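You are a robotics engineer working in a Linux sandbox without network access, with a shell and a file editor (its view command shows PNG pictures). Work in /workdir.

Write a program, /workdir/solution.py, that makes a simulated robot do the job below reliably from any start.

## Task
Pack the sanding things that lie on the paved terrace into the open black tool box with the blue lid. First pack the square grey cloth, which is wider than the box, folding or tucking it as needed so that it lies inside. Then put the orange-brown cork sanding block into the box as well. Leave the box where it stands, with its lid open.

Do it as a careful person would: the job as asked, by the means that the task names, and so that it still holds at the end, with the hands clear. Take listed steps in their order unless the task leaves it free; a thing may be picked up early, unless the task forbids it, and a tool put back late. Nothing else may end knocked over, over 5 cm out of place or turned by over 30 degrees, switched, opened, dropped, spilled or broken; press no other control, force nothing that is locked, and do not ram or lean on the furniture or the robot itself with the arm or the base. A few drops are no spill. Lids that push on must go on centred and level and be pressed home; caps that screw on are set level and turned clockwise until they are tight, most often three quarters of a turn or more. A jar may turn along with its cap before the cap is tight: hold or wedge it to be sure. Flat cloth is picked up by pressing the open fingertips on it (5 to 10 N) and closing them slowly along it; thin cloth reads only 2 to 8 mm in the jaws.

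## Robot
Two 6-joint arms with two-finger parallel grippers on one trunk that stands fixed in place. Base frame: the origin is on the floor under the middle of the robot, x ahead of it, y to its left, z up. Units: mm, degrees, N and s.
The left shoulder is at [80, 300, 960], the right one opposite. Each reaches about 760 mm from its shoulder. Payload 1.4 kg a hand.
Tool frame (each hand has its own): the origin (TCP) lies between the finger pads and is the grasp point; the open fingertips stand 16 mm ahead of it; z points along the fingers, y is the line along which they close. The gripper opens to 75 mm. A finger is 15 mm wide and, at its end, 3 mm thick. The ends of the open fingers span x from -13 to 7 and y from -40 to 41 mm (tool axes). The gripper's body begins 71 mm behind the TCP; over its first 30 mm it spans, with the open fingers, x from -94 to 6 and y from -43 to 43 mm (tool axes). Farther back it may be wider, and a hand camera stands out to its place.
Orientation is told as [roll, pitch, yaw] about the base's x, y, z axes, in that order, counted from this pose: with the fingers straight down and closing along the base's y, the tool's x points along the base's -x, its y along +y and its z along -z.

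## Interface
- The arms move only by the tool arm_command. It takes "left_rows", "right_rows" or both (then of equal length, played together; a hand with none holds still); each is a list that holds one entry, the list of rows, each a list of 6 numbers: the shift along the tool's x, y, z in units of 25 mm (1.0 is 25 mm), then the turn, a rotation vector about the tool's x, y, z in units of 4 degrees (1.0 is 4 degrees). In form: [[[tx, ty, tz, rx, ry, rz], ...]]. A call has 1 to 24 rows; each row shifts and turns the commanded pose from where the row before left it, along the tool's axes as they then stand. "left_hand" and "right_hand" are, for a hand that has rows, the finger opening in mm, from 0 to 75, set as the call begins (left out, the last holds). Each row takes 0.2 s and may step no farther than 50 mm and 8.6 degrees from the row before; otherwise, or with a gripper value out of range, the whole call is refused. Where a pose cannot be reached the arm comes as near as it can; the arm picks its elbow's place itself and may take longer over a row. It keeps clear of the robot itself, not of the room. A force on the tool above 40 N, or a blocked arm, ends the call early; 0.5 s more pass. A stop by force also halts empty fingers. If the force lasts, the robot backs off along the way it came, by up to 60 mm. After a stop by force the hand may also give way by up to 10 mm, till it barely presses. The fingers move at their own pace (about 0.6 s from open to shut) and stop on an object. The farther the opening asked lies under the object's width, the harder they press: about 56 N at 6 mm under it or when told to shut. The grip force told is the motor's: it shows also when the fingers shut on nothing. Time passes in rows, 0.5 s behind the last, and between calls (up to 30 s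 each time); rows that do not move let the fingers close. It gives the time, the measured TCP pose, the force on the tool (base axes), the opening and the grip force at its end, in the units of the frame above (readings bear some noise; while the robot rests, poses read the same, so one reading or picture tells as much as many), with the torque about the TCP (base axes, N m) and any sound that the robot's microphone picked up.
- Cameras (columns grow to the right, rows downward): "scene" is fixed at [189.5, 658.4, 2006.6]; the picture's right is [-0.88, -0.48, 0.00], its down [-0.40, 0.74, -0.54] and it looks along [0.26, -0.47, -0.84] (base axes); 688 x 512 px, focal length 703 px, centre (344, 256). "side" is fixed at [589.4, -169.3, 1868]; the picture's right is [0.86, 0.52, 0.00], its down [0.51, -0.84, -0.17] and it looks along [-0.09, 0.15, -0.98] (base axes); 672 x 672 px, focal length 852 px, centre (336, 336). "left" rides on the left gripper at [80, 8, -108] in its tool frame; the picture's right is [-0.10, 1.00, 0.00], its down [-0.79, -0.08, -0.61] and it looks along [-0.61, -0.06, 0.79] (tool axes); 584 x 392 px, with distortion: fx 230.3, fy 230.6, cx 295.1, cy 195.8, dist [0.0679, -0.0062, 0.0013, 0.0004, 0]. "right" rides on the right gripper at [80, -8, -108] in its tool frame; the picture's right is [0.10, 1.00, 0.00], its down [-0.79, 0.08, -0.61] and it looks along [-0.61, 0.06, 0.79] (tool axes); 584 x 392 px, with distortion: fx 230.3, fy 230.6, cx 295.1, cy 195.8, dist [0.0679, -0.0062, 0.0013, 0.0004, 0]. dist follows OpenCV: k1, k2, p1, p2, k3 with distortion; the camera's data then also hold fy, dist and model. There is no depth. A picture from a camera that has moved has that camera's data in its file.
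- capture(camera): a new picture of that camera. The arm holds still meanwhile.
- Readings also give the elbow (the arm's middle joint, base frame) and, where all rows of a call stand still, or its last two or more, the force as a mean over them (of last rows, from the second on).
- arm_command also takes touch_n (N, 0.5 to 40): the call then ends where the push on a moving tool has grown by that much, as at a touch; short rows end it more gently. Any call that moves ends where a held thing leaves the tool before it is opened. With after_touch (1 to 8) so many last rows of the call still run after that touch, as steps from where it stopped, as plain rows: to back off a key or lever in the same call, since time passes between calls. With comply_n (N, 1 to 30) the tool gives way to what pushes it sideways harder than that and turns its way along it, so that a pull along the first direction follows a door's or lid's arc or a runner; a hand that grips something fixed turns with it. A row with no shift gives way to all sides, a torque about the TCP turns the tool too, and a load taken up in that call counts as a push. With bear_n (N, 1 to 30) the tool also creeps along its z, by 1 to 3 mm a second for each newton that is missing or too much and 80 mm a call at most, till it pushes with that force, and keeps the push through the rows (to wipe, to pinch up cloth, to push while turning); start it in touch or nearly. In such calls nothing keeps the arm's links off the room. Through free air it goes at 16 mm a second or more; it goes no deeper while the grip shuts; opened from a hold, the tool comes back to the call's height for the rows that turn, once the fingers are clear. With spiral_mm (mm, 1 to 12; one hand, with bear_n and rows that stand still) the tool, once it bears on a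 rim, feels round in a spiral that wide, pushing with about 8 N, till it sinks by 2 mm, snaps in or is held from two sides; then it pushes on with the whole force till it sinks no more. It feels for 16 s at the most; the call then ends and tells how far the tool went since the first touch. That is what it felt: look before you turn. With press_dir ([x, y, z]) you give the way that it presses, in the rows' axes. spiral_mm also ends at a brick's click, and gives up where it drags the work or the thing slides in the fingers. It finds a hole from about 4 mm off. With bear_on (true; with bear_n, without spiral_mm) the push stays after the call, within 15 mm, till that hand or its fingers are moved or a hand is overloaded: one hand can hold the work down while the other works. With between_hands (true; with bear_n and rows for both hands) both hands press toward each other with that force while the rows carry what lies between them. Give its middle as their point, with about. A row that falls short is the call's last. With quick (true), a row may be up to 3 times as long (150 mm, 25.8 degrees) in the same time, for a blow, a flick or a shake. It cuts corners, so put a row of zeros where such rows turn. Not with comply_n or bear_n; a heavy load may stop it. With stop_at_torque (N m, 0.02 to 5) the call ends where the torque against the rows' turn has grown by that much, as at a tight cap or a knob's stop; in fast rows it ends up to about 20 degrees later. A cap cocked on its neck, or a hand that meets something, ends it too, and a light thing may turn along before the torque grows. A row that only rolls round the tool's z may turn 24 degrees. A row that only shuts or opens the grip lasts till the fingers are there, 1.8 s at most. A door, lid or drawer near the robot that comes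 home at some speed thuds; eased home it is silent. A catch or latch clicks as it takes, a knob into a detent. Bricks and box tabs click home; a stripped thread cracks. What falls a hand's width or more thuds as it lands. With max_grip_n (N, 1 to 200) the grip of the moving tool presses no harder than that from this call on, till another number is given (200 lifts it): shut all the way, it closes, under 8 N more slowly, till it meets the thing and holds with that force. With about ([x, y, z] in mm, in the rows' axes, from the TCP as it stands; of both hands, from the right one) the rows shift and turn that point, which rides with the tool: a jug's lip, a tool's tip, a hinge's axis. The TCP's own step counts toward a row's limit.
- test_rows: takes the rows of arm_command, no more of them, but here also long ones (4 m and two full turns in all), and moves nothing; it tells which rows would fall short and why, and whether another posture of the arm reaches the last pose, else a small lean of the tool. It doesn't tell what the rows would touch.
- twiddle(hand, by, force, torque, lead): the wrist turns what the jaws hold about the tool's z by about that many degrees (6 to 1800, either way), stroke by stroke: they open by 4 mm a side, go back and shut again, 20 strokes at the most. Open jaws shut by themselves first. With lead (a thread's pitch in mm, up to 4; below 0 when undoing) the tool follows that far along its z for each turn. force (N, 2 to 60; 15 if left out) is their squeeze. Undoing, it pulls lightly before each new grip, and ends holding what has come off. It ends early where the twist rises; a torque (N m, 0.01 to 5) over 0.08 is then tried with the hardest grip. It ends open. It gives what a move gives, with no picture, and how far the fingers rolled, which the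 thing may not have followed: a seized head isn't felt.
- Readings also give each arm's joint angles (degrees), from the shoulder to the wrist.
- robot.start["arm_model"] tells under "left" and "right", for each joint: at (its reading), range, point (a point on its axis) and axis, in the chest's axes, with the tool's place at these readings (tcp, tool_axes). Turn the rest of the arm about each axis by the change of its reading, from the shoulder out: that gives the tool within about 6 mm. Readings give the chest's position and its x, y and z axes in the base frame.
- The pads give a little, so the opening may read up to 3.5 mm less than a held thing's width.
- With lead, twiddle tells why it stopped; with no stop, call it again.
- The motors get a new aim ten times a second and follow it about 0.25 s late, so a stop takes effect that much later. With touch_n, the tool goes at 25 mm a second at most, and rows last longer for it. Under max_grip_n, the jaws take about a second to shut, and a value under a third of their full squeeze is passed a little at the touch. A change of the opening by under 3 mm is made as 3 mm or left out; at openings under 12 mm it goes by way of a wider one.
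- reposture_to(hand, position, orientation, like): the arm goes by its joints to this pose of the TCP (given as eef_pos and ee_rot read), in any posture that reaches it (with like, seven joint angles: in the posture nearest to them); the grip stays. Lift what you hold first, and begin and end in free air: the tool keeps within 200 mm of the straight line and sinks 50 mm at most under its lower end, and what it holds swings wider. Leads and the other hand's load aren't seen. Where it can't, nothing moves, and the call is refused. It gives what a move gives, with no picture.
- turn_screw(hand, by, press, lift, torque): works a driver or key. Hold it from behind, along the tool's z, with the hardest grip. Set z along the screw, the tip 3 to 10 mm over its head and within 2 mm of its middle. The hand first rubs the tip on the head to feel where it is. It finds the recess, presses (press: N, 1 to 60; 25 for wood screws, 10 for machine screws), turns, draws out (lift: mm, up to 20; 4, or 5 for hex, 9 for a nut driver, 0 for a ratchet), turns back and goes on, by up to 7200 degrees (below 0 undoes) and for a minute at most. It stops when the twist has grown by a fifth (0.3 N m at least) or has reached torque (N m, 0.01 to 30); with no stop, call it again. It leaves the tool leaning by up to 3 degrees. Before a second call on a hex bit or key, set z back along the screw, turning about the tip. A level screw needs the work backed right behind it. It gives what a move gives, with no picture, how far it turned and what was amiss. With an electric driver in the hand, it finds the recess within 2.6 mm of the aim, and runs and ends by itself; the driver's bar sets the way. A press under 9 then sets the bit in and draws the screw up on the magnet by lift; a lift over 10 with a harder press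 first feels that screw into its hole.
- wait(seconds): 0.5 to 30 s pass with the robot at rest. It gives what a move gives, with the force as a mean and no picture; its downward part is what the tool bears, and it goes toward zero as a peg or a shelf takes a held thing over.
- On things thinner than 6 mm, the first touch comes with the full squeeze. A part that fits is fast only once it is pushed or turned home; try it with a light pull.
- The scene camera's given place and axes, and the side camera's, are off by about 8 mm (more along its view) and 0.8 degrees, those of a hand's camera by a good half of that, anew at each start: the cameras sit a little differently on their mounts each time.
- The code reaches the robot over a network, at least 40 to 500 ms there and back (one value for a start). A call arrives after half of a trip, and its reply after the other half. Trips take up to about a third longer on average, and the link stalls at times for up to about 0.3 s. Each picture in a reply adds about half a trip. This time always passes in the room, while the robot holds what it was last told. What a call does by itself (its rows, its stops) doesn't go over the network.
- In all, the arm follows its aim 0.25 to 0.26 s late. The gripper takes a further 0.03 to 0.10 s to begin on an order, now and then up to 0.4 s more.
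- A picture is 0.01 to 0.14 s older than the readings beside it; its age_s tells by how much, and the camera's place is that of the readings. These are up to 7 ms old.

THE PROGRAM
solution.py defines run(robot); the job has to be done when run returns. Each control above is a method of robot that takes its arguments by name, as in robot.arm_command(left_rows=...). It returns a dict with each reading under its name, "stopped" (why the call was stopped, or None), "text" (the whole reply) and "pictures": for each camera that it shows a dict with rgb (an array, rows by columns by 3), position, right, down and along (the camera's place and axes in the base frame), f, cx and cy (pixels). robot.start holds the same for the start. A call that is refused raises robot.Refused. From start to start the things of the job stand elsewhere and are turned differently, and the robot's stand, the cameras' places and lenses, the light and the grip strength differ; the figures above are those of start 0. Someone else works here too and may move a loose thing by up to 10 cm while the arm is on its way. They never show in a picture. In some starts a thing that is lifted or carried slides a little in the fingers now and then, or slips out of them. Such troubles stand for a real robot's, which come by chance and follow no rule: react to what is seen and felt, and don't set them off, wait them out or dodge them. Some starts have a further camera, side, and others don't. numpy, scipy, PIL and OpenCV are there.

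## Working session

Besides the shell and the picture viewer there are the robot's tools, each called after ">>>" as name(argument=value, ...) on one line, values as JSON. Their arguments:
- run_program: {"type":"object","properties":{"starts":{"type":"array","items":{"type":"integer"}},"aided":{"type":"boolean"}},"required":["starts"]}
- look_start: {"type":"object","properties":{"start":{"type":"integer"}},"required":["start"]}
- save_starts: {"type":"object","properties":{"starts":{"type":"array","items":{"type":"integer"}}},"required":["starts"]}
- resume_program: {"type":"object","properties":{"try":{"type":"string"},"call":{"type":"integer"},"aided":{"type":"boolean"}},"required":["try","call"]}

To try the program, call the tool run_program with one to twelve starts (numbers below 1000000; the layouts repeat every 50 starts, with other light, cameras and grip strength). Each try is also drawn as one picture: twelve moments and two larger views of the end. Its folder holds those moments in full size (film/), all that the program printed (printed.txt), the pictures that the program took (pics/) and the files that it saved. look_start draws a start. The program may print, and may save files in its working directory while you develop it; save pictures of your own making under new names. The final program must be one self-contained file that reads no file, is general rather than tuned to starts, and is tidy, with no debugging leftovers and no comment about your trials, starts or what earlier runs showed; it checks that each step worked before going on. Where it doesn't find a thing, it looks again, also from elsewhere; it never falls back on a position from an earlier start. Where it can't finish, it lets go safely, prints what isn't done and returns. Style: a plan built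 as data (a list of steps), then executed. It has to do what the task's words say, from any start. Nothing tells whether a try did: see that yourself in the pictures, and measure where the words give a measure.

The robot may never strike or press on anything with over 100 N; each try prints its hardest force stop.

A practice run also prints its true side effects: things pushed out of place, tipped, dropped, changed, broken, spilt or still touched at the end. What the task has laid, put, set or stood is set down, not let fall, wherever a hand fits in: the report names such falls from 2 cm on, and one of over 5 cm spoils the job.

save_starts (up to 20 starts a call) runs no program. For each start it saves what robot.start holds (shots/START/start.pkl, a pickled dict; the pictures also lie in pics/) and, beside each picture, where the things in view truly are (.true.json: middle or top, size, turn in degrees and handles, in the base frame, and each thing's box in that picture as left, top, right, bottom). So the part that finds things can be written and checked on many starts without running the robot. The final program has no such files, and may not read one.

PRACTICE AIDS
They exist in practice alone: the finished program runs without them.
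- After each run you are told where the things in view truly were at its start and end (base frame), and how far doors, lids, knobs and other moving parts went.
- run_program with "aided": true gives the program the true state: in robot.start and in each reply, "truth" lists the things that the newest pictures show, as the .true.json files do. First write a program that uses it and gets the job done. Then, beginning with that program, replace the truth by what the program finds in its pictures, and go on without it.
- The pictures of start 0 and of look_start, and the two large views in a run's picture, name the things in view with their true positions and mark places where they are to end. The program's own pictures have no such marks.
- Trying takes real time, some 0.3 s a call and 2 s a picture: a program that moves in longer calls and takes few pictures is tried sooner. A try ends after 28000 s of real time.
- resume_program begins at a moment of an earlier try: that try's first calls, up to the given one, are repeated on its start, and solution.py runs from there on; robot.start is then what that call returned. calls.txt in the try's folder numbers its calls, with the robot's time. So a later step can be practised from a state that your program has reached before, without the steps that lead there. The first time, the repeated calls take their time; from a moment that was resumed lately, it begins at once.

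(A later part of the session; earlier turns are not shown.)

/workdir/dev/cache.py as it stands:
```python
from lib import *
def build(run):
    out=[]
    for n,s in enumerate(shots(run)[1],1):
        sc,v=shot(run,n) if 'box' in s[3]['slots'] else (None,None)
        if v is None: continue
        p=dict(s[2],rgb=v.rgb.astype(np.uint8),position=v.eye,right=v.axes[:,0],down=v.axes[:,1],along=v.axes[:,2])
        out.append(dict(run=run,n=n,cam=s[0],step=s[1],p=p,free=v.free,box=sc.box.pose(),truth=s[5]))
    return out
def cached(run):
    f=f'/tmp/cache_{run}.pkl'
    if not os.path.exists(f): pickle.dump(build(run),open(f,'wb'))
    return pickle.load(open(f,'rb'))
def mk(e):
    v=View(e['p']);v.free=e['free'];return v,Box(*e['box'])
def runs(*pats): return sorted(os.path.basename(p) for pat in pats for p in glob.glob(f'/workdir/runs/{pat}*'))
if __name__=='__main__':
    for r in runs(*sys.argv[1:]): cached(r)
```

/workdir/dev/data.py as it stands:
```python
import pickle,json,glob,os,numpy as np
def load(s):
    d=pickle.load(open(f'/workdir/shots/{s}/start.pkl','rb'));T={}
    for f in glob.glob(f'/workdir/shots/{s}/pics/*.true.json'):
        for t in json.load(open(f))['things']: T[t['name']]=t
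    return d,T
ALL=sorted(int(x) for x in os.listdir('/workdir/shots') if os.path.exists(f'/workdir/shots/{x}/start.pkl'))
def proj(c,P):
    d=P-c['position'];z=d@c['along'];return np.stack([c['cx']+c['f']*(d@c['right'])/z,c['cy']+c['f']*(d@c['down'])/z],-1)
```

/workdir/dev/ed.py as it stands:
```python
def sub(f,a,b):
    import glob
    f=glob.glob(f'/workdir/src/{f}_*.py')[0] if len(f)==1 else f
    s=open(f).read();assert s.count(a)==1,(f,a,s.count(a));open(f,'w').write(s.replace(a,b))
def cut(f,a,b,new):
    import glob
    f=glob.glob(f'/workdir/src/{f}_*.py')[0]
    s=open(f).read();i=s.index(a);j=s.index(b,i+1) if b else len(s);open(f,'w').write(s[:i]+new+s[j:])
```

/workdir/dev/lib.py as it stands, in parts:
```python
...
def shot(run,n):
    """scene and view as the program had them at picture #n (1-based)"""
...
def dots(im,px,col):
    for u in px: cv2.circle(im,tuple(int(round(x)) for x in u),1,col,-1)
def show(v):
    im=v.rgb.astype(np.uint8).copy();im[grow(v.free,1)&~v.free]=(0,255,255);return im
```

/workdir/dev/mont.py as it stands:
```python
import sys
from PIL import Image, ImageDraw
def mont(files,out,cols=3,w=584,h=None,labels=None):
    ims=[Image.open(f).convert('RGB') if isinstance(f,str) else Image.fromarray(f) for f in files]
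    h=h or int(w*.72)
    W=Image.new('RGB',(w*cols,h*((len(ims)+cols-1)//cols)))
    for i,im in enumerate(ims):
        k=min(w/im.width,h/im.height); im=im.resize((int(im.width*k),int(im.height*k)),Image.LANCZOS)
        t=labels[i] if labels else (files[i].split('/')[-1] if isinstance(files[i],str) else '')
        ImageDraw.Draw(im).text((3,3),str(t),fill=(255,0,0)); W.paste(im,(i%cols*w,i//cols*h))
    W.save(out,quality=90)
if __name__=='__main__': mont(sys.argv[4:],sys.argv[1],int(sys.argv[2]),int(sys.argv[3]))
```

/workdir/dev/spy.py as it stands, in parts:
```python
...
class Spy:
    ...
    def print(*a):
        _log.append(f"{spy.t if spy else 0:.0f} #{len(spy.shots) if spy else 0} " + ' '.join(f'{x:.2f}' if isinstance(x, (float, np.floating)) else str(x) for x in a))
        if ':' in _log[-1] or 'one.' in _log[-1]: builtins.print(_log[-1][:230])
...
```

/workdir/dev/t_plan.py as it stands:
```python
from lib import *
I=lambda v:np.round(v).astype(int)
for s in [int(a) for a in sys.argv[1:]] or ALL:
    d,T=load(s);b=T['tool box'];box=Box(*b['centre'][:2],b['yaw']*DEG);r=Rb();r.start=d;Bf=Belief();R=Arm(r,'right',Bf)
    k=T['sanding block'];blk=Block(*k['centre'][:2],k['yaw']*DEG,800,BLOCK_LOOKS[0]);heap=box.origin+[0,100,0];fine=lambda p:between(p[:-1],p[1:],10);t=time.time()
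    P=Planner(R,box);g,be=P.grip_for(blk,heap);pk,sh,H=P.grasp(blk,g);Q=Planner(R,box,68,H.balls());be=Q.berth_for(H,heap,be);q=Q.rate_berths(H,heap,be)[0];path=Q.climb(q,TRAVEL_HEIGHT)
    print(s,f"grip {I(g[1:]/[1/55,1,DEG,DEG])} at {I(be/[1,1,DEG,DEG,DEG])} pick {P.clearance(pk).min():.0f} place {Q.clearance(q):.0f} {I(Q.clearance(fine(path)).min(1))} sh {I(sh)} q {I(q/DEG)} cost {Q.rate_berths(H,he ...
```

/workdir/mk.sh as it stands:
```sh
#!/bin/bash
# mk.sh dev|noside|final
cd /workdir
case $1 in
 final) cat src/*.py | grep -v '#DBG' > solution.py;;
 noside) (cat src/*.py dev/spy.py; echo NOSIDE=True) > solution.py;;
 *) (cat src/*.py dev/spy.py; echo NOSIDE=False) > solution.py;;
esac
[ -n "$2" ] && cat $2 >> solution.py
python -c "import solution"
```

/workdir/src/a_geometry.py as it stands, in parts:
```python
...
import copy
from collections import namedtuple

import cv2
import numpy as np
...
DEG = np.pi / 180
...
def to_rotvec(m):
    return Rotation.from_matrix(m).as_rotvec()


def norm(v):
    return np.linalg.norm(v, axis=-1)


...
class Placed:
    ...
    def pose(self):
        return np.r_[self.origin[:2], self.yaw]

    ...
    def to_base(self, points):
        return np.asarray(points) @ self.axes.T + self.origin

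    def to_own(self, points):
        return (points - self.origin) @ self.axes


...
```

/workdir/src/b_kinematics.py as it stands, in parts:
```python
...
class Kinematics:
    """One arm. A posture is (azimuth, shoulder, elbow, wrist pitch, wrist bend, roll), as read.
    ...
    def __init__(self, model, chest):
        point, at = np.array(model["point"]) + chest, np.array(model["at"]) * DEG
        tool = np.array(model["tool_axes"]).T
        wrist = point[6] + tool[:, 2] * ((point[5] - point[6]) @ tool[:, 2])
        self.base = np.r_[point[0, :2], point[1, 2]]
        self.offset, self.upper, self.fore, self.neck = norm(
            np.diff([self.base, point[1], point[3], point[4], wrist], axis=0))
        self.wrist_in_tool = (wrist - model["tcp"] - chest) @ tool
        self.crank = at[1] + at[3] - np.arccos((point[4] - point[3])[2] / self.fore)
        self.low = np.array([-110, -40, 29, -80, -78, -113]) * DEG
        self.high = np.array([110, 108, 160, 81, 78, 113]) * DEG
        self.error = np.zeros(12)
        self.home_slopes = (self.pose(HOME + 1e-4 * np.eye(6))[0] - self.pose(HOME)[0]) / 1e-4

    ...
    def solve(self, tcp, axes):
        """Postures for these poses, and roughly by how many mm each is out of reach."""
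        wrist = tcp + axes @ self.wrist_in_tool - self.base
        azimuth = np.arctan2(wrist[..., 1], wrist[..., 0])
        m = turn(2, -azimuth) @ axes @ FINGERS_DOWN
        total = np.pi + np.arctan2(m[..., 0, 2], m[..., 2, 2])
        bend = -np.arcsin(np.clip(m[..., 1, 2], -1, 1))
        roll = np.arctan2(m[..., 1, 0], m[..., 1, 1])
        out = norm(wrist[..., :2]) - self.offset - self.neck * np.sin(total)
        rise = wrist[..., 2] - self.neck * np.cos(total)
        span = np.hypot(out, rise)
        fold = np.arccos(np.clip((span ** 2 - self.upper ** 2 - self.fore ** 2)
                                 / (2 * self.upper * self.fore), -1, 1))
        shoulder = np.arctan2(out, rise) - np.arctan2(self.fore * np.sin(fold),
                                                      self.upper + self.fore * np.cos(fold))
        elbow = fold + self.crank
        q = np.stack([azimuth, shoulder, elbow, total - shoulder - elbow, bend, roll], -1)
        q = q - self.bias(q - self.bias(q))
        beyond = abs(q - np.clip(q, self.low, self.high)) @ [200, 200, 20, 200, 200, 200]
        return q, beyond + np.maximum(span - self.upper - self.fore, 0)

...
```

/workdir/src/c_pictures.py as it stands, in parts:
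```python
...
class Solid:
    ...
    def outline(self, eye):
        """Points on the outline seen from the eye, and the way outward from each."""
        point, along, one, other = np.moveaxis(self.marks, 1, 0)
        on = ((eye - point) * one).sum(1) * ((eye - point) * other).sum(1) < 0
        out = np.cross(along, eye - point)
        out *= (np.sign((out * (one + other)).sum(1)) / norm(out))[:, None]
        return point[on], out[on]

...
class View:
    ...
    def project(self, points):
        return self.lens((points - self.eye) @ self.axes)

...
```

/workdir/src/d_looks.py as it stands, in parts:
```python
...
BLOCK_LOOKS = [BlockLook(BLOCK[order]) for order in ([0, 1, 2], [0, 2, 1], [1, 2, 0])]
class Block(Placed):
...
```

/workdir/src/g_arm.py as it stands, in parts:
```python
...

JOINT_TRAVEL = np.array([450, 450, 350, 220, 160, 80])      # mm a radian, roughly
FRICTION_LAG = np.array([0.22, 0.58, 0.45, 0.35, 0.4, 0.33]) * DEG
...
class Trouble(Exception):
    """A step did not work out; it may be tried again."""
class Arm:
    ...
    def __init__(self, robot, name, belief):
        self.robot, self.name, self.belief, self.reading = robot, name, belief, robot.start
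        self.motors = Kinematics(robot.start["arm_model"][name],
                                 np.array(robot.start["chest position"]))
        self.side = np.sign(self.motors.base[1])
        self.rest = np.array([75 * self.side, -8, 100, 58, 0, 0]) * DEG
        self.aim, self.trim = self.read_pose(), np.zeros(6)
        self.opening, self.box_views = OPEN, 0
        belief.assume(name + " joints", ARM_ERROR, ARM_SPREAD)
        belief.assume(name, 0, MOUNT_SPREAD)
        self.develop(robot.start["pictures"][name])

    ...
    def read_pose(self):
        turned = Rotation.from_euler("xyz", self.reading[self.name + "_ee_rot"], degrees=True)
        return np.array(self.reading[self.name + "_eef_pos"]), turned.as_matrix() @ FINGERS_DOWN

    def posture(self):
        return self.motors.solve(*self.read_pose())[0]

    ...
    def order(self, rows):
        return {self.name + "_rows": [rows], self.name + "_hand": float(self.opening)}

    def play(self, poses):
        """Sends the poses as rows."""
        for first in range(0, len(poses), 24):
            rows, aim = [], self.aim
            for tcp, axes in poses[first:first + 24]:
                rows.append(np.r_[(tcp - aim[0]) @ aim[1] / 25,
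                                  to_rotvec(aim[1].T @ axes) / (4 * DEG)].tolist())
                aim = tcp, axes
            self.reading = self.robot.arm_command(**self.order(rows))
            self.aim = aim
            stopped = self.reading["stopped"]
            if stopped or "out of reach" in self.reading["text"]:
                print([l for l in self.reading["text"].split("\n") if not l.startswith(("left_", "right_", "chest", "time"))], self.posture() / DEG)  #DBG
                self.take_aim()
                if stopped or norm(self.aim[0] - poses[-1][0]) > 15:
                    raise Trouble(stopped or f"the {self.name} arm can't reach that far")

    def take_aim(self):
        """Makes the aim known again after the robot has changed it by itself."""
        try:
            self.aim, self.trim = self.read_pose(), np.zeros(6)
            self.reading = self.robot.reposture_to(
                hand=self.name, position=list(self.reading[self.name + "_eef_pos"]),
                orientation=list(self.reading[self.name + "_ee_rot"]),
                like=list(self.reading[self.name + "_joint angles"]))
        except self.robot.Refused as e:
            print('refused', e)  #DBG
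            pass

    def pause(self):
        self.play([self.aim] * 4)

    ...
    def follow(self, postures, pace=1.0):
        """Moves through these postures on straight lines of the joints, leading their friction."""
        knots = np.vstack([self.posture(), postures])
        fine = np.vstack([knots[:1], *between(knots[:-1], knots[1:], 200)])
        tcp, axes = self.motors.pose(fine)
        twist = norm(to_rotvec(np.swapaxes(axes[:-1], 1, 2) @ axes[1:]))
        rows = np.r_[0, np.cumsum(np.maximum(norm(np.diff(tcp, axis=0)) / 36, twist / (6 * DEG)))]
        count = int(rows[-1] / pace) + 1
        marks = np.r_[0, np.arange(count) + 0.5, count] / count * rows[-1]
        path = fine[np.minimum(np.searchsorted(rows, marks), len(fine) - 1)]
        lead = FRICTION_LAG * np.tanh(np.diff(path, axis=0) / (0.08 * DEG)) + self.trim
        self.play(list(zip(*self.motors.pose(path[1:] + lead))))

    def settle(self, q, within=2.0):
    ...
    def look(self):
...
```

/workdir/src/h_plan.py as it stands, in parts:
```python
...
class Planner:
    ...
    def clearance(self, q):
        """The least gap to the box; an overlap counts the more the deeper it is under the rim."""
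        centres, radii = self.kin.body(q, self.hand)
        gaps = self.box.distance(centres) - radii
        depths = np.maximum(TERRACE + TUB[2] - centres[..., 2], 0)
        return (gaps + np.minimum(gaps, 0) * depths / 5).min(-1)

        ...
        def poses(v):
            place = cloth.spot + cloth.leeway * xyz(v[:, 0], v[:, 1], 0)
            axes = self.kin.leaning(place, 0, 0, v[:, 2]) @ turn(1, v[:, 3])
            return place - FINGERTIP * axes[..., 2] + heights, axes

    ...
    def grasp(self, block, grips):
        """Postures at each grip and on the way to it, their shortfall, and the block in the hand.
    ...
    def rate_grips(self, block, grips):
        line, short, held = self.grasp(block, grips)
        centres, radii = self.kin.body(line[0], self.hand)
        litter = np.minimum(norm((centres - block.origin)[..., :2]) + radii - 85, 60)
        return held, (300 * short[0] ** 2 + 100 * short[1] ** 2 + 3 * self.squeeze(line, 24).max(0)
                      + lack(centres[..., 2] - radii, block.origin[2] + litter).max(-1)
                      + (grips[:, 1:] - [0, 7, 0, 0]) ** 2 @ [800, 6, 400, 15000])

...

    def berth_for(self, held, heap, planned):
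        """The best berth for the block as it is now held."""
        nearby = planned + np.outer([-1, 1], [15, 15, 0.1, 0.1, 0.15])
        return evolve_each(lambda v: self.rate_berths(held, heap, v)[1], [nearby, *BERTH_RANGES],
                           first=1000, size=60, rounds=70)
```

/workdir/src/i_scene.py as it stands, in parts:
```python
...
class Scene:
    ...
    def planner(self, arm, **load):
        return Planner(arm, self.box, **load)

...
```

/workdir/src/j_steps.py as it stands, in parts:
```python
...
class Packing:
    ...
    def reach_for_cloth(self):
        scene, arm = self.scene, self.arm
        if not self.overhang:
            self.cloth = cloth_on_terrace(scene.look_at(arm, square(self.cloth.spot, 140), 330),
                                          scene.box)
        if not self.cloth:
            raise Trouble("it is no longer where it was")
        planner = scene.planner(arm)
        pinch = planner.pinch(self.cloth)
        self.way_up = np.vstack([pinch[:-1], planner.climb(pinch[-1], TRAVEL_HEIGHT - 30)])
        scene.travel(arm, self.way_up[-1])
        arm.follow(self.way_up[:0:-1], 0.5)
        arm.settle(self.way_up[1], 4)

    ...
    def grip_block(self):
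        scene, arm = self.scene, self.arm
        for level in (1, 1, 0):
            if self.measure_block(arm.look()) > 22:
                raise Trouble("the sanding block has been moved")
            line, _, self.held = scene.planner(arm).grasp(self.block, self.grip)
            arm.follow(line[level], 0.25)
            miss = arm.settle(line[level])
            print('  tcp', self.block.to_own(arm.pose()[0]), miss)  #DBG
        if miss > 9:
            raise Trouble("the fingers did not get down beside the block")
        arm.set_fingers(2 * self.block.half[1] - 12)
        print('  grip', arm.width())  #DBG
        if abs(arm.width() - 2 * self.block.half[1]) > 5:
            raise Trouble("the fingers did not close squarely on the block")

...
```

```bash
cd /workdir && for s in 8 30; do grep -B22 -m1 "Could not grip" runs/015_start$s/log.txt | cut -c1-130; done; cd dev; python - <<'E'
from lib import *
for s in (8,30):
  m=pickle.load(open(f'../runs/015_start{s}/moves.pkl','rb'))
  for x in m[-7:]:
    print(x[0],x[1],len(x[2]),x[2][0]/DEG,x[2][1]/DEG,x[2][-1]/DEG,x[4]/DEG)
E
```

```text
100 #10       TRUE rag [ 575.  125. 1056.    0.] 1146.00
106 #10       TRUE rag [548. 151. 882.   0.] 973.00
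108 #10       TRUE rag [550. 159. 849.   0.] 933.00
110 #10       TRUE rag [551. 153. 827.   0.] 870.00
130 #11    look 5 [-0.9  0.3 -2.4 -0.1 -0.   0.3] [571.4  41.3  84.9]
136 #13 rim 0.00
136 #13 in box [112.  28.  35.] 0.76
143 #16    look 1 [-0.8 -2.1  1.2  1.8 -1.1  0.1] [571.4  41.   84.9]
152 #17    look 2 [-13.   -0.5   3.5  -1.   -1.2  -0.4] [571.2  44.2  85. ]
168 #18    look 3 [ 0.7  3.1  0.9 -0.2  0.3  0.3] [571.7  44.5  85. ]
177 #19    look 4 [-0.1  0.1 -0.  -0.   0.1 -0.1] [571.8  44.6  85. ]
177 #19 block [ 545.8 -262.8  129.6] [-0.1  0.1 -0.  -0.   0.1 -0.1]
177 #19 plan [180.  -21.8   6.5   6.   -6. ] [73.2 86.9]
198 #20    look 4 [-0.   0.1  0.   0.  -0.  -0. ] [571.8  44.6  85. ]
198 #20 block [ 553.3 -259.2  129.5] [0.1 0.8 3.  0.  0.2 0.2]
201 #20       settle [-31.3   3.8  -2.6] [  0.2   5.9 -10.9  13.6   0.1   0.1]
203 #20       TRUE sanding block [ 557. -259.  815.  -50.] 
203 #20       settle [-27.8   2.8  -0.9] [  0.3   6.  -11.7  13.3  -0.5  -0.4]
205 #20       TRUE sanding block [ 563. -260.  815.  -49.] 
205 #20   tcp [-45.7 -18.1  62.4] 33.61
205 #21    look 4 [0.1 0.8 3.  0.  0.2 0.2] [571.8  44.5  85. ]
205 #21 block [ 574.9 -258.1  131.2] [0.  0.  0.6 0.  0.  0. ]
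205 #21 Could not grip the block: the sanding block has been moved
96 #10       TRUE rag [524. 121. 863.   0.] 949.00
98 #10       TRUE rag [522. 124. 845.   0.] 924.00
99 #10       TRUE rag [516. 120. 827.   0.] 879.00
111 #11    look 5 [ 1.7 -0.9  0.7 -0.2 -0.3  0.1] [538.6  18.9  86.7]
116 #13 rim 0.00
116 #13 in box [100.  24.  35.] 0.74
122 #16    look 1 [ 2.6 -2.   1.4  1.7  1.  -0.1] [538.5  18.4  86.7]
130 #17    look 2 [-5.8 -2.6  1.6 -0.2 -0.8  0.1] [538.   19.6  86.7]
140 #18    look 3 [-1.7  0.2  1.   0.1  0.4  0.2] [538.   20.   86.7]
144 #19    look 4 [ 0.5  0.2  0.2  0.  -0.   0.1] [538.1  19.8  86.6]
144 #19 block [ 566.9 -282.9  123.8] [ 0.3  1.7  1.9 -0.1  0.1  0.2]
144 #19 plan [180.  -10.    8.   -3.6  -1.3] [23.8 44.9]
163 #20    look 4 [ 0.3 -0.4  0.1 -0.   0.   0. ] [538.   19.8  86.6]
163 #20 block [ 573.9 -280.4  124.1] [ 1.   0.3  3.4 -0.   0.1  0. ]
166 #20       TRUE sanding block [ 499. -282.  815.  -59.] 
166 #20       settle [-27.3   2.7 -11.5] [  0.2   7.  -11.5  12.5  -0.2  -0.3]
168 #20       TRUE sanding block [ 507. -284.  815.  -57.] 
168 #20       settle [-20.9   2.1  -0.5] [  0.2   6.4 -12.8  12.3  -0.3  -0.4]
169 #20       TRUE sanding block [ 510. -285.  815.  -56.] 
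169 #20   tcp [-22.6 -15.8  61.1] 22.51
169 #21    look 4 [ 0.1 -0.2 -0.   0.   0.  -0. ] [537.8  19.8  86.6]
169 #21 block [ 523.1 -283.9  123.9] [-1.3  0.8 -1.5 -0.1 -0.   0.2]
169 #21 Could not grip the block: the sanding block has been moved
right calibrate the arm for the block 56 [ -10.2   30.    71.5   81.    75.7 -111.6] [  -9.3   28.3   70.7   80.4   74.1 -109.3] [ 66.1  14.1  49.   77.9 -33.1 113.3] [ 66.   14.1  49.   78.  -32.6 112.8]
right reach for the block 31 [ 66.1  14.1  49.   77.9 -33.1 113.3] [ 64.5  13.8  48.7  77.  -32.7 110.8] [ 0.5 28.2 72.6 59.8 -5.2 -8.4] [ 0.9 27.4 73.1 59.4 -5.6 -8. ]
right reach for the block 10 [ 0.5 28.2 72.6 59.8 -5.2 -8.4] [  0.2  29.4  69.9  61.1  -3.7 -10.4] [ -6.6  51.1  28.6  81.   17.6 -41.4] [ -6.3  50.6  29.2  80.2  17.2 -40.8]
right reach for the block 8 [ -6.6  51.1  28.6  81.   17.6 -41.4] [ -6.   51.7  28.6  81.1  16.3 -40.6] [ -3.9  61.7  29.   81.    9.3 -40.7] [ -4.1  60.8  30.   79.9   9.4 -40.4]
right grip the block 9 [ -3.9  61.7  29.   81.    9.3 -40.7] [ -3.9  62.4  28.3  80.9   8.8 -41.3] [ -2.9  74.5  14.8  87.8   5.6 -48.2] [ -3.3  69.   24.   74.9   5.9 -47.9]
right grip the block 4 [ -2.9  74.5  14.8  87.8   5.6 -48.2] [ -3.   71.8  20.2  79.4   6.1 -47.8] [ -2.8  74.5  15.5  87.7   6.1 -47.8] [ -3.3  68.9  24.8  75.2   6.5 -47.5]
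right grip the block 4 [ -2.8  74.5  15.5  87.7   6.1 -47.8] [ -2.8  71.7  20.7  79.5   5.8 -48.1] [ -2.6  74.5  15.5  87.7   5.4 -48.3] [ -3.2  70.   21.7  75.9   5.9 -47.9]
right reach for the block 8 [ -4.2  49.8  28.6  79.9   4.1 -53.7] [ -4.1  50.4  28.6  80.    3.1 -52.9] [ -2.6  61.2  29.   79.4  -0.4 -52.4] [ -2.8  60.4  30.7  78.6  -0.1 -52.2]
right grip the block 8 [ -2.6  61.2  29.   79.4  -0.4 -52.4] [ -2.6  62.3  28.7  79.6  -0.6 -52.8] [ -2.   74.1  14.8  85.3  -2.1 -54.9] [ -2.3  67.6  24.6  73.5  -1.5 -54.3]
right grip the block 4 [ -2.   74.1  14.8  85.3  -2.1 -54.9] [ -2.   70.6  20.6  77.7  -1.9 -54.7] [ -1.8  74.1  15.5  85.3  -2.  -55. ] [ -2.3  68.1  26.   73.8  -1.4 -54.2]
right grip the block 3 [ -1.8  74.1  15.5  85.3  -2.  -55. ] [ -1.7  72.6  18.4  80.9  -2.2 -55.1] [ -1.6  74.1  15.5  85.3  -2.3 -55.3] [ -2.2  68.6  24.2  74.7  -1.6 -54.2]
right find the block 11 [ -1.6  74.1  15.5  85.3  -2.3 -55.3] [ -2.3  67.4  24.8  74.9  -1.  -55.4] [ -4.4  50.6  28.3  73.8   5.6 -59. ] [ -4.7  40.4  46.7  58.3   6.5 -58.2]
right find the block 20 [ -4.4  50.6  28.3  73.8   5.6 -59. ] [ -6.7  38.6  48.5  58.2   5.9 -56.4] [-75.2  -8.6 100.4  58.   -0.4   0.3] [-78.4  -9.2 112.6  44.9   8.1  -0.6]
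right take the hands away 4 [-75.2  -8.6 100.4  58.   -0.4   0.3] [-77.3  -8.3 108.9  48.6   5.6  -0.1] [-74.8  -7.4  99.5  58.4  -0.4   0.3] [-78.4  -8.1 113.1  44.5   8.3  -0.3]
```

```bash
cd /workdir && grep -n " 16[3-9]\." runs/015_start30/calls.txt; cat > solution.py <<'E'
def run(robot):
    r = robot.start
    print([l for l in r["text"].split("\n") if not l.startswith(("left_","chest"))], r["stopped"])
E
grep -A12 "berth" runs/015_start7/log.txt | cut -c1-140 | tail -32
```

```text
61:61 163.2 s arm_command
62:62 163.3 s capture
63:63 166.0 s arm_command
64:64 167.7 s arm_command
65:65 168.7 s arm_command
66:66 168.8 s capture
273 #41   berth [-71.9  -3.9  -2.2  -6.7 -80.7] [ 9.  27.3 34.8 57.6]
282 #41       TRUE sanding block [ 606. -235. 1015.   67.] 
284 #41       TRUE sanding block [ 588. -183. 1000.   95.] 
284 #42    look 11 [-0.5 -2.2 -1.   0.   0.5 -0.5] [589.7 -74.9  85.5]
284 #42   hold 0.93 0.93 [ 0.4  0.  -0.1] [0.  1.8 0. ]
284 #42   berth [-71.1 -18.9  -3.3 -12.3 -80.7] [ 8.6 25.3 34.3 53.4]
286 #42       TRUE sanding block [ 594. -182.  998.  109.] 
289 #42       TRUE sanding block [ 586. -177.  910.   46.] 
289 #42       settle [1.4 0.4 3.5] [ 0.  -0.1 -0.4 -0.2  0.3 -0.1]
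290 #42       TRUE sanding block [ 588. -177.  913.   51.] 
293 #42       TRUE sanding block [ 602. -164.  866.  141.] 
293 #42   down [1.3 0.1 0.2] [1.8, -2.3, 2.6]
294 #42       TRUE sanding block [ 603. -164.  866.  143.] 
294 #42    bear [ 593.9 -171.6  900.8] 62.30 [3.2, -3.5, 3.0] None
295 #43    look 11 [-0.5 -2.2 -1.   0.   0.5 -0.5] [589.7 -74.9  85.5]
295 #43   gap 1.65 0.00 7.31 
297 #43       TRUE sanding block [ 606. -164.  866.  138.] 
302 #43       TRUE sanding block [ 595. -168.  859.  176.] 
```

>>> resume_program(try="015_start30", call=63, aided=true)

```text
start 30: the program ran to its end; ended at 166 s after 0 calls; force stops 0; side effects: sanding block is still touched; picture: runs/016_start30/film.png
truly, at the start (base frame, mm): rag middle [559.0, 389.0, 803.0], its own corners [[697.0, 524.0, 803.0], [433.0, 528.0, 804.0], [426.0, 261.0, 803.0], [690.0, 258.0, 804.0]], 100% lying open; tool box middle [537.0, 19.0, 861.0], turned 87.0 degrees; sanding block middle [567.0, -280.0, 815.0], turned -56.0 degrees; tool box lid middle [363.0, 29.0, 1017.0], turned to 105.0 degrees (shut 0.0, open 105.0); started screw middle [720.0, -353.0, 845.0], turned -90.0 degrees; brown screw box left flap middle [748.0, 414.0, 910.0], turned to 6.0 degrees (shut 0.0, open 110.0); short batten middle [763.0, -353.0, 827.0], turned 0.0 degrees; pointed picket middle [719.0, -516.0, 809.0], turned -90.0 degrees; brown screw box lock tab middle [803.0, 363.0, 912.0], turned to 22.0 degrees (shut -89.0, open 110.0); started screw middle [808.0, -353.0, 845.0], turned -90.0 degrees; brown screw box middle [813.0, 392.0, 854.0], turned -18.0 degrees; wood chip middle [827.0, 303.0, 801.0], turned -40.0 degrees
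truly, at the end (base frame, mm): rag middle [516.0, 120.0, 827.0], its own corners [[530.0, 53.0, 807.0], [526.0, 93.0, 807.0], [521.0, 108.0, 806.0], [467.0, 81.0, 807.0]], 26% lying open; tool box middle [537.0, 19.0, 861.0], turned 87.0 degrees; sanding block middle [499.0, -282.0, 815.0], turned -59.0 degrees; started screw middle [720.0, -353.0, 845.0], turned -90.0 degrees; short batten middle [763.0, -353.0, 827.0], turned 0.0 degrees; started screw middle [808.0, -353.0, 845.0], turned -90.0 degrees; pointed picket middle [719.0, -516.0, 809.0], turned -90.0 degrees; pointed picket middle [808.0, -516.0, 809.0], turned -90.0 degrees; short batten middle [909.0, -471.0, 809.0], turned -88.0 degrees; tool box lid middle [363.0, 29.0, 1017.0], turned to 105.0 degrees (shut 0.0, open 105.0)
truly, parts that move: tool box lid turns from 0 (shut) to 105 (open) degrees: 105 at the start, 105 to 105 on the way, 105 at the end; brown screw box left flap turns from 0 (shut) to 110 (open) degrees: 6 at the start, 6 to 6 on the way, 6 at the end; brown screw box lock tab turns from -89 (shut) to 110 (open) degrees: 22 at the start, 22 to 22 on the way, 22 at the end; brown screw box lid turns from 0 (shut) to 170 (open) degrees: 177.2 at the start, 177.2 to 177.2 on the way, 177.2 at the end; brown screw box right flap turns from 0 (shut) to 110 (open) degrees: 14 at the start, 14 to 14 on the way, 14 at the end; tape hook slides from 0 (shut) to 56 (open) mm: 56 at the start, 56 to 56 on the way, 56 at the end; outer tape length slides from 0 (shut) to 56 (open) mm: 56 at the start, 56 to 56 on the way, 56 at the end; middle tape length slides from 0 (shut) to 56 (open) mm: 56 at the start, 56 to 56 on the way, 56 at the end
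['time: 166.0', 'right_eef_pos: [606.5, -291.0, 870.8]', 'right_ee_rot: [10.8, -9.5, -57.7]', 'right_ft_force: [-37.1, 0.8, -3.4]', 'right_ft_torque: [-0.26, -0.61, 0.07]', 'right_gripper_width: 75.0', 'right_grasp_force: 0.0', 'right_joint angles: [-2.3, 67.5, 0.0, 24.8, 73.4, 91.6, 54.2]', 'right_elbow: [324.1, -311.0, 1061.1]', "right joints allow a turn about the tool's z of: [60.0, 0.0]"] None
```

```bash
cd /workdir/dev && ls ../runs/016_start30/film | tail -4; cat > tmp.py <<'E'
from lib import *
ims=[]
for r in('015_start30','015_start8'):
  for n in (20,21):
    sc,v=shot(r,n);im=show(v);t=sc.truth['sanding block'];b=Block(*t[:2],t[3]*DEG,800,BLOCK_LOOKS[0]);dots(im,v.project(b.to_base(b.look.shape.outline(b.to_own(v.eye))[0])),(0,255,0));ims.append(im);print(sc.arm.pose()[0],sc.arm.read_pose()[0],sc.arm.reading['right_ft_force'],sc.belief['right joints'][:9]/DEG)
ims+=sorted(glob.glob('../runs/016_start30/film/*'))[-2:]
mont(ims,'../pics/a.jpg',2,600,420)
E
rm -f ../pics/a.jpg; python tmp.py
```

```text
08_111s.png
09_129s.png
10_137s.png
11_166s.png
[ 570.9 -291.   900.2] [ 573.1 -290.7  904.1] [-2.6, -0.2, -0.8] [ 0.  -1.   0.9  2.9 -0.4  0.7  0.8 -0.4  0.7]
[ 599.7 -290.3  861. ] [ 601.3 -289.9  863.1] [-7.7, -0.2, -1.1] [ 0.  -1.2  1.   3.1 -0.4  0.7  0.5 -0.4  0.7]
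[ 562.  -283.1  906. ] [ 563.8 -280.7  909.8] [7.8, -1.6, 1.8] [-0.3 -0.6  0.9  2.2  2.5  1.   1.  -0.4  0.8]
[ 596.3 -283.   862.4] [ 598.6 -280.5  865.6] [-8.8, 0.1, 0.8] [-0.3 -0.7  1.   2.4  2.4  1.   0.8 -0.3  0.8]
```

View /workdir/pics/a.jpg

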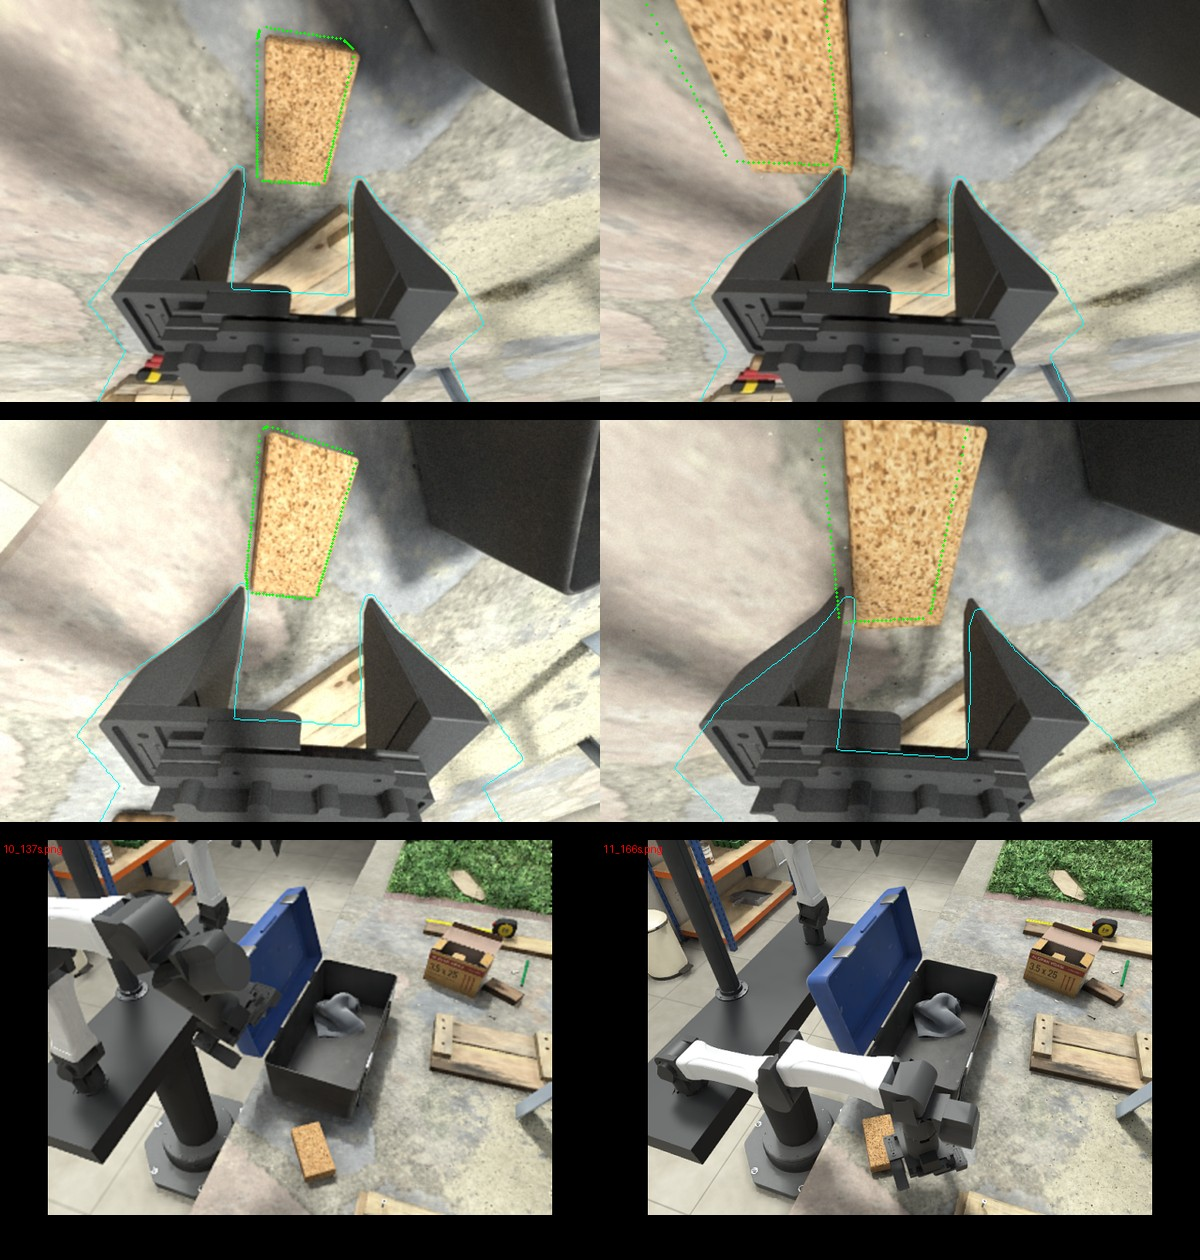

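```bash
cd /workdir/dev && python - <<'E'
from lib import *
m=pickle.load(open(f'../runs/015_start30/moves.pkl','rb'))
qs=[x for x in m if x[1]=='grip the block'][0][2]
open('/tmp/x.py','w').write(f'''
def run(robot):
    K=Kinematics(robot.start['arm_model']['right'],np.array(robot.start['chest position']))
    qs=np.array({qs.tolist()});P=list(zip(*K.pose(qs)))
    for q,a,b in zip(qs[1:],P[:-1],P[1:]):
        r=robot.arm_command(right_rows=[[np.r_[(b[0]-a[0])@a[1]/25,to_rotvec(a[1].T@b[1])/(4*DEG)].tolist()]])
        print(q/DEG,b[0],r['right_joint angles'],r['right_eef_pos'],r['right_ft_force'],[t['centre'] for t in r.get('truth',[]) if t['name']=='sanding block'],[l for l in r["text"].split("\\n") if not l.startswith(("left_","right_","chest","time"))])
''')
E
cd ..; ./mk.sh dev /tmp/x.py
```

```text
(no output)
```

>>> resume_program(try="015_start30", call=62, aided=true)

```text
start 30: the program ran to its end; ended at 169 s after 7 calls; force stops 1, the hardest at 40 N; side effects: sanding block is still touched; picture: runs/017_start30/film.png
truly, at the start (base frame, mm): rag middle [559.0, 389.0, 803.0], its own corners [[697.0, 524.0, 803.0], [433.0, 528.0, 804.0], [426.0, 261.0, 803.0], [690.0, 258.0, 804.0]], 100% lying open; tool box middle [537.0, 19.0, 861.0], turned 87.0 degrees; sanding block middle [567.0, -280.0, 815.0], turned -56.0 degrees; tool box lid middle [363.0, 29.0, 1017.0], turned to 105.0 degrees (shut 0.0, open 105.0); started screw middle [720.0, -353.0, 845.0], turned -90.0 degrees; brown screw box left flap middle [748.0, 414.0, 910.0], turned to 6.0 degrees (shut 0.0, open 110.0); short batten middle [763.0, -353.0, 827.0], turned 0.0 degrees; pointed picket middle [719.0, -516.0, 809.0], turned -90.0 degrees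; brown screw box lock tab middle [803.0, 363.0, 912.0], turned to 22.0 degrees (shut -89.0, open 110.0); started screw middle [808.0, -353.0, 845.0], turned -90.0 degrees; brown screw box middle [813.0, 392.0, 854.0], turned -18.0 degrees; wood chip middle [827.0, 303.0, 801.0], turned -40.0 degrees
truly, at the end (base frame, mm): rag middle [516.0, 120.0, 827.0], its own corners [[530.0, 53.0, 807.0], [526.0, 93.0, 807.0], [521.0, 108.0, 806.0], [467.0, 81.0, 807.0]], 26% lying open; tool box middle [537.0, 19.0, 861.0], turned 87.0 degrees; sanding block middle [506.0, -278.0, 815.0], turned -60.0 degrees; started screw middle [720.0, -353.0, 845.0], turned -90.0 degrees; short batten middle [763.0, -353.0, 827.0], turned 0.0 degrees; started screw middle [808.0, -353.0, 845.0], turned -90.0 degrees; pointed picket middle [719.0, -516.0, 809.0], turned -90.0 degrees; pointed picket middle [808.0, -516.0, 809.0], turned -90.0 degrees; short batten middle [909.0, -471.0, 809.0], turned -88.0 degrees; tool box lid middle [363.0, 29.0, 1017.0], turned to 105.0 degrees (shut 0.0, open 105.0)
truly, parts that move: tool box lid turns from 0 (shut) to 105 (open) degrees: 105 at the start, 105 to 105 on the way, 105 at the end; brown screw box left flap turns from 0 (shut) to 110 (open) degrees: 6 at the start, 6 to 6 on the way, 6 at the end; brown screw box lock tab turns from -89 (shut) to 110 (open) degrees: 22 at the start, 22 to 22 on the way, 22 at the end; brown screw box lid turns from 0 (shut) to 170 (open) degrees: 177.2 at the start, 177.2 to 177.2 on the way, 177.2 at the end; brown screw box right flap turns from 0 (shut) to 110 (open) degrees: 14 at the start, 14 to 14 on the way, 14 at the end; tape hook slides from 0 (shut) to 56 (open) mm: 56 at the start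, 56 to 56 on the way, 56 at the end; outer tape length slides from 0 (shut) to 56 (open) mm: 56 at the start, 56 to 56 on the way, 56 at the end; middle tape length slides from 0 (shut) to 56 (open) mm: 56 at the start, 56 to 56 on the way, 56 at the end
[ -2.6  62.3  28.7  79.6  -0.6 -52.8] [ 573.8 -290.1  896.9] [-2.8, 61.1, 0.0, 30.0, 78.5, 90.3, 52.7] [575.8, -291.1, 902.0] [-9.6, -0.4, -2.0] [[567.0, -280.0, 815.0]] ["right joints allow a turn about the tool's z of: [60.0, -10.0]"]
[ -2.4  64.7  25.7  80.9  -0.9 -53.2] [ 575.5 -289.3  889.3] [-2.6, 63.2, 0.0, 27.8, 77.3, 90.8, 52.8] [585.6, -291.5, 894.1] [-13.4, 0.3, -3.1] [[531.0, -281.0, 815.0]] ["right joints allow a turn about the tool's z of: [60.0, 0.0]"]
[ -2.3  67.1  22.7  82.2  -1.2 -53.6] [ 576.8 -288.9  881.5] [-2.6, 65.3, 0.0, 26.1, 76.4, 90.9, 53.1] [592.1, -291.1, 883.3] [-9.3, 0.6, -3.0] [[499.0, -282.0, 815.0]] ["right joints allow a turn about the tool's z of: [60.0, 0.0]"]
[ -2.2  69.4  19.8  83.4  -1.4 -53.9] [ 577.6 -288.5  873.7] [-2.5, 67.6, 0.0, 25.1, 73.8, 91.0, 53.6] [603.4, -291.0, 869.2] [-31.1, 0.6, -9.6] [[499.0, -282.0, 815.0]] ["right joints allow a turn about the tool's z of: [60.0, 0.0]"]
[ -2.1  71.7  16.9  84.6  -1.7 -54.3] [ 578.  -288.   865.9] [-2.4, 68.8, 0.0, 26.7, 73.4, 90.9, 54.1] [597.5, -289.8, 850.2] [12.6, -1.3, -0.4] [[506.0, -278.0, 816.0]] ["right joints allow a turn about the tool's z of: [60.0, -10.0]", 'stops so far: 1, the hardest at 40 N', 'stopped in row 1 (right hand): the force on the tool passed its limit at 40 N (the readings are from after the stop); the commanded pose is now the measured one']
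[ -2.   74.   14.1  85.8  -2.  -54.7] [ 577.9 -287.6  858.1] [-2.3, 69.0, 0.0, 24.7, 74.8, 91.5, 54.4] [598.7, -290.4, 857.1] [-9.5, 0.1, -0.1] [[506.0, -278.0, 815.0]] ["right joints allow a turn about the tool's z of: [60.0, 0.0]", 'stops so far: 1, the hardest at 40 N']
[ -2.   74.1  14.8  85.3  -2.1 -54.9] [ 577.7 -287.9  854.2] [-2.4, 68.6, 0.0, 25.9, 74.0, 91.4, 54.3] [598.6, -291.2, 855.5] [-10.9, 1.2, 0.1] [[506.0, -278.0, 815.0]] ["right joints allow a turn about the tool's z of: [60.0, 0.0]", 'stops so far: 1, the hardest at 40 N']
```

```bash
cd /workdir/dev && cat > t_lag.py <<'E'
from cache import *
d=load(0)[0];K={h:Kinematics(d['arm_model'][h],np.array(d['chest position'])) for h in('left','right')}
R=[]
for r in runs(*sys.argv[1:]):
  if not os.path.exists(f'../runs/{r}/moves.pkl'): continue
  n=0
  for x in pickle.load(open(f'../runs/{r}/moves.pkl','rb')):
    a,b=K[x[0]].pose(x[2][-1]),K[x[0]].pose(x[4]);e=norm(a[0]-b[0]),norm(to_rotvec(a[1].T@b[1]))/DEG;R.append(e)
    if (e[0]>17 or e[1]>3) and n<3: n+=1;print(r,x[0],x[1][:18],np.array(e),x[2][-1]/DEG,(x[4]-x[2][-1])/DEG,'min elbow',x[2][:,2].min()//DEG)
print(np.percentile(R,[50,75,90,95,98],axis=0).T)
E
python t_lag.py 010 012 015
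```

```text
010_start24 right grip the block [17.3  2.5] [ -1.4  69.4  29.8  66.8  -7.4 -57.8] [-0.  -1.9  0.5 -1.   0.6 -0.3] min elbow 15.0
010_start7 right set the block down [22.9  2.6] [-1.1 58.1 56.1 51.8 66.1 82.2] [-0.4 -2.2 -0.8  0.5 -0.8 -0. ] min elbow 55.0
010_start7 right set the block down [18.2  2.1] [-1.2 57.8 56.7 49.8 66.2 82.4] [-0.3 -2.3  0.4 -0.3 -0.8 -0.4] min elbow 55.0
012_start50 left look for the cloth [8.4 4.1] [ -65.4   59.7   29.6   75.3   58.7 -113.2] [-0.9 -5.  12.7 -9.4  2.7  1.7] min elbow 25.0
012_start50 left look for the cloth [39.7  3.5] [ 75.2  -8.6 100.4  57.7  -0.4   0.3] [ 4.9 -2.  10.3 -8.1 -5.4 -2.4] min elbow 29.0
012_start56 left lift the cloth [17.5  3.2] [10.6 23.8 32.4 64.6 -9.6 76.4] [-0.1  0.9  0.5  1.7  0.4 -1.2] min elbow 32.0
015_start30 right grip the block [33.5  8.4] [ -2.   74.1  14.8  85.3  -2.1 -54.9] [ -0.4  -6.5   9.8 -11.8   0.5   0.6] min elbow 14.0
015_start30 right grip the block [26.2  7. ] [ -1.8  74.1  15.5  85.3  -2.  -55. ] [ -0.5  -6.   10.4 -11.5   0.6   0.8] min elbow 14.0
015_start30 right grip the block [28.6  7.4] [ -1.6  74.1  15.5  85.3  -2.3 -55.3] [ -0.6  -5.5   8.7 -10.6   0.8   1.1] min elbow 15.0
015_start7 left lower the cloth in [4.6 3.2] [ -14.9   45.8   29.    24.1  -69.6 -102.1] [ 0.3 -0.7  0.4  1.6  0.3  1.8] min elbow 28.0
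015_start7 left lower the cloth in [4.6 3.2] [ -14.9   45.8   29.    24.1  -69.6 -102.1] [ 0.2 -0.9  0.9  1.3  0.4  1.9] min elbow 28.0
015_start8 left lift the cloth [17.1  2.7] [15.3 32.  29.  39.3 -1.4 -1.1] [-0.1  1.2 -0.1  1.5  0.  -0.6] min elbow 28.0
015_start8 right grip the block [34.5  9.1] [ -2.9  74.5  14.8  87.8   5.6 -48.2] [ -0.4  -5.4   9.2 -12.9   0.3   0.3] min elbow 13.0
015_start8 right grip the block [33.6  8.9] [ -2.8  74.5  15.5  87.7   6.1 -47.8] [ -0.5  -5.6   9.3 -12.6   0.4   0.3] min elbow 14.0
[[ 4.7  7.1  9.5 11.7 15.8]
 [ 0.8  1.1  1.6  2.4  3. ]]
```

```bash
cd /workdir/dev && python - <<'E'
from ed import *
sub('b','[-110, -40, 29, -80, -78, -113]','[-110, -40, 31, -80, -78, -113]')
sub('b','[200, 200, 20, 200, 200, 200]','[200, 200, 60, 200, 200, 200]')
cut('g','    def play(self','    def take_aim','''    def play(self, poses):
        """Sends the poses as rows."""
        rows = []
        for (start, before), (tcp, axes) in zip([self.aim, *poses], poses):
            rows.append(np.r_[(tcp - start) @ before / 25,
                              to_rotvec(before.T @ axes) / (4 * DEG)].tolist())
        self.reading = self.robot.arm_command(**self.order(rows))
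        self.aim, (tcp, axes), stopped = poses[-1], self.read_pose(), self.reading["stopped"]
        miss = max(norm(tcp - self.aim[0]), 300 * norm(to_rotvec(axes.T @ self.aim[1])))
        if stopped or miss > 16 or "out of reach" in self.reading["text"]:
            print('miss', miss, str([l for l in self.reading["text"].split("\\n") if not l.startswith(("left_", "right_", "chest", "time")) and 'allow' not in l]), self.posture() / DEG)  #DBG
            self.take_aim()
        if stopped or miss > 45:
            raise Trouble(stopped or f"the {self.name} arm did not get there")

''')
sub('g','''        self.play(list(zip(*self.motors.pose(path[1:] + lead))))
''','''        poses = list(zip(*self.motors.pose(path[1:] + lead)))
        self.play(poses[:MOST_ROWS])
        if len(poses) > MOST_ROWS:
            self.follow(knots[rows[::200] > marks[MOST_ROWS]], pace)
''')
sub('g','JOINT_TRAVEL =','MOST_ROWS = 24\nJOINT_TRAVEL =')
sub('g','''        try:
            self.aim, self.trim = self.read_pose(), np.zeros(6)
            self.reading''','''        self.aim, self.trim = self.read_pose(), np.zeros(6)
        with suppress(self.robot.Refused):
            self.reading''')
cut('g','        except self.robot.Refused as e','    def pause','\n')
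sub('a','from collections import namedtuple\n','from collections import namedtuple\nfrom contextlib import suppress\n')
sub('h','    def berth_for(','''    def adapt(self, block, grip):
        """The grip, pitched no more than is needed to reach the block where it is now seen."""
        changes = np.linspace(-0.2, 0.2, 81)
        grips = grip + np.outer(changes, [0, 0, 0, 1, 0])
        return grips[np.argmin(self.rate_grips(block, grips)[1] + 20000 * changes ** 2)]

    def berth_for(''')
sub('j','''            line, _, self.held = scene.planner(arm).grasp(self.block, self.grip)
''','''            planner = scene.planner(arm)
            line, short, self.held = planner.grasp(self.block, planner.adapt(self.block, self.grip))
            if short.max() > 4 or planner.clearance(line).min() < -3:
                raise Trouble("it lies where the hand can't get at it")
''')
E
(python t_plan.py 2 7 8 9 11 13 >/tmp/o1 & python t_plan.py 15 24 30 31 33 47 > /tmp/o2; wait; cat /tmp/o1 /tmp/o2); grep "TRUE tool" -B3 ../runs/015_start7/log.txt | cut -c1-140 | tail -12; grep -h "gap\|berth" ../runs/015_start{11,15,47}/log.txt
```

```text
2 grip [41 14 -1 -8] at [-121   13  -16   -4  -68] pick 24 place 5 [ 7 23] sh [0 0] q [-3 60 44 55 68 73] cost 3595 t 14.5
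7 grip [ 28  10 -30  10] at [-93 -34   0 -10 -44] pick 17 place 8 [ 8 15 27] sh [0 0] q [-2 59 54 48 73 82] cost 2431 t 14.6
8 grip [23  6  5  9] at [-18  14  22 -17 -83] pick 73 place 14 [13 13 16] sh [0 0] q [16 72 31 65 78 96] cost 1050 t 14.8
9 grip [ -6  11 -30   4] at [-111  -31    0   -6  -11] pick 74 place 10 [ 9 23 37] sh [0 0] q [15 68 31 58 36 66] cost 913 t 14.4
11 grip [41 10 19  0] at [-101   13   -3   -2  -81] pick 153 place 13 [15 36] sh [0 0] q [ 2 46 67 61 62 86] cost 920 t 14.3
13 grip [ -5  12 -28  -4] at [-110  -22    0   -2  -13] pick 118 place 10 [ 9 25 34] sh [0 0] q [13 49 67 47 39 70] cost 926 t 15.1
15 grip [39  8 11  2] at [-81  19   3   3 -81] pick 77 place 12 [13 33] sh [0 0] q [17 57 52 70 69 86] cost 970 t 14.8
24 grip [41 12 -9 11] at [-115   31   -1    0  -56] pick 31 place 10 [11 31] sh [0 0] q [ 9 57 49 73 65 90] cost 2143 t 14.4
30 grip [17  8 -6  3] at [-106  -17    0    1  -40] pick 23 place 17 [17 32 38] sh [0 0] q [14 52 58 54 44 67] cost 1553 t 14.7
31 grip [ 17   9 -14  -2] at [-110  -20  180    2   13] pick 31 place 15 [15 25 34 46] sh [0 0] q [20 52 61 52 23 61] cost 576 t 14.7
33 grip [ 10  10 -28   3] at [-111  -28  180    7   10] pick 32 place 10 [ 9 25 39] sh [0 0] q [15 68 31 57 32 63] cost 906 t 14.8
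47 grip [ 18   8 -11   1] at [-102  -26    0   -1  -44] pick 61 place 12 [12 26 35] sh [0 0] q [11 60 47 55 53 70] cost 1812 t 14.7
0 #0       TRUE rag [559. 339. 803.   0.] 806.00
0 #0       TRUE tool box [588. -75. 861.  86.] 
--
268 #38       settle [ 1.2 -1.2  1.8] [-0.1  0.2 -0.9  0.4 -0.1  0.1]
269 #38   tcp [31.4  2.3 30.1] 1.13
270 #38   grip 63.80
273 #38       TRUE tool box [586. -74. 861.  85.] 
174 #25   berth [-103.3   16.   177.7    1.8   80.7] [13.6 34.2 44.2 54.4]
188 #26   berth [-97.4  13.  176.4   1.   80.7] [12.4 33.7 47.1 56.9]
199 #27   gap 2.38 0.00 1.83 
173 #26   berth [-74.3 -23.4 176.    7.9  80.7] [11.  29.6 34.3 48. ]
186 #27   berth [-77.3 -31.7 177.5   3.7  80.7] [11.7 30.9 34.5 46.3]
196 #28   gap 1.41 0.00 3.80 
181 #25   berth [-99.5 -29.8 179.3   3.1  45.2] [11.2 23.8 35.8 35.9 58.4]
192 #26   berth [-98.8 -25.3 179.7   0.8  50.3] [12.4 25.2 34.7 36.4 54.9]
203 #27   gap 5.11 0.00 37.74 
```

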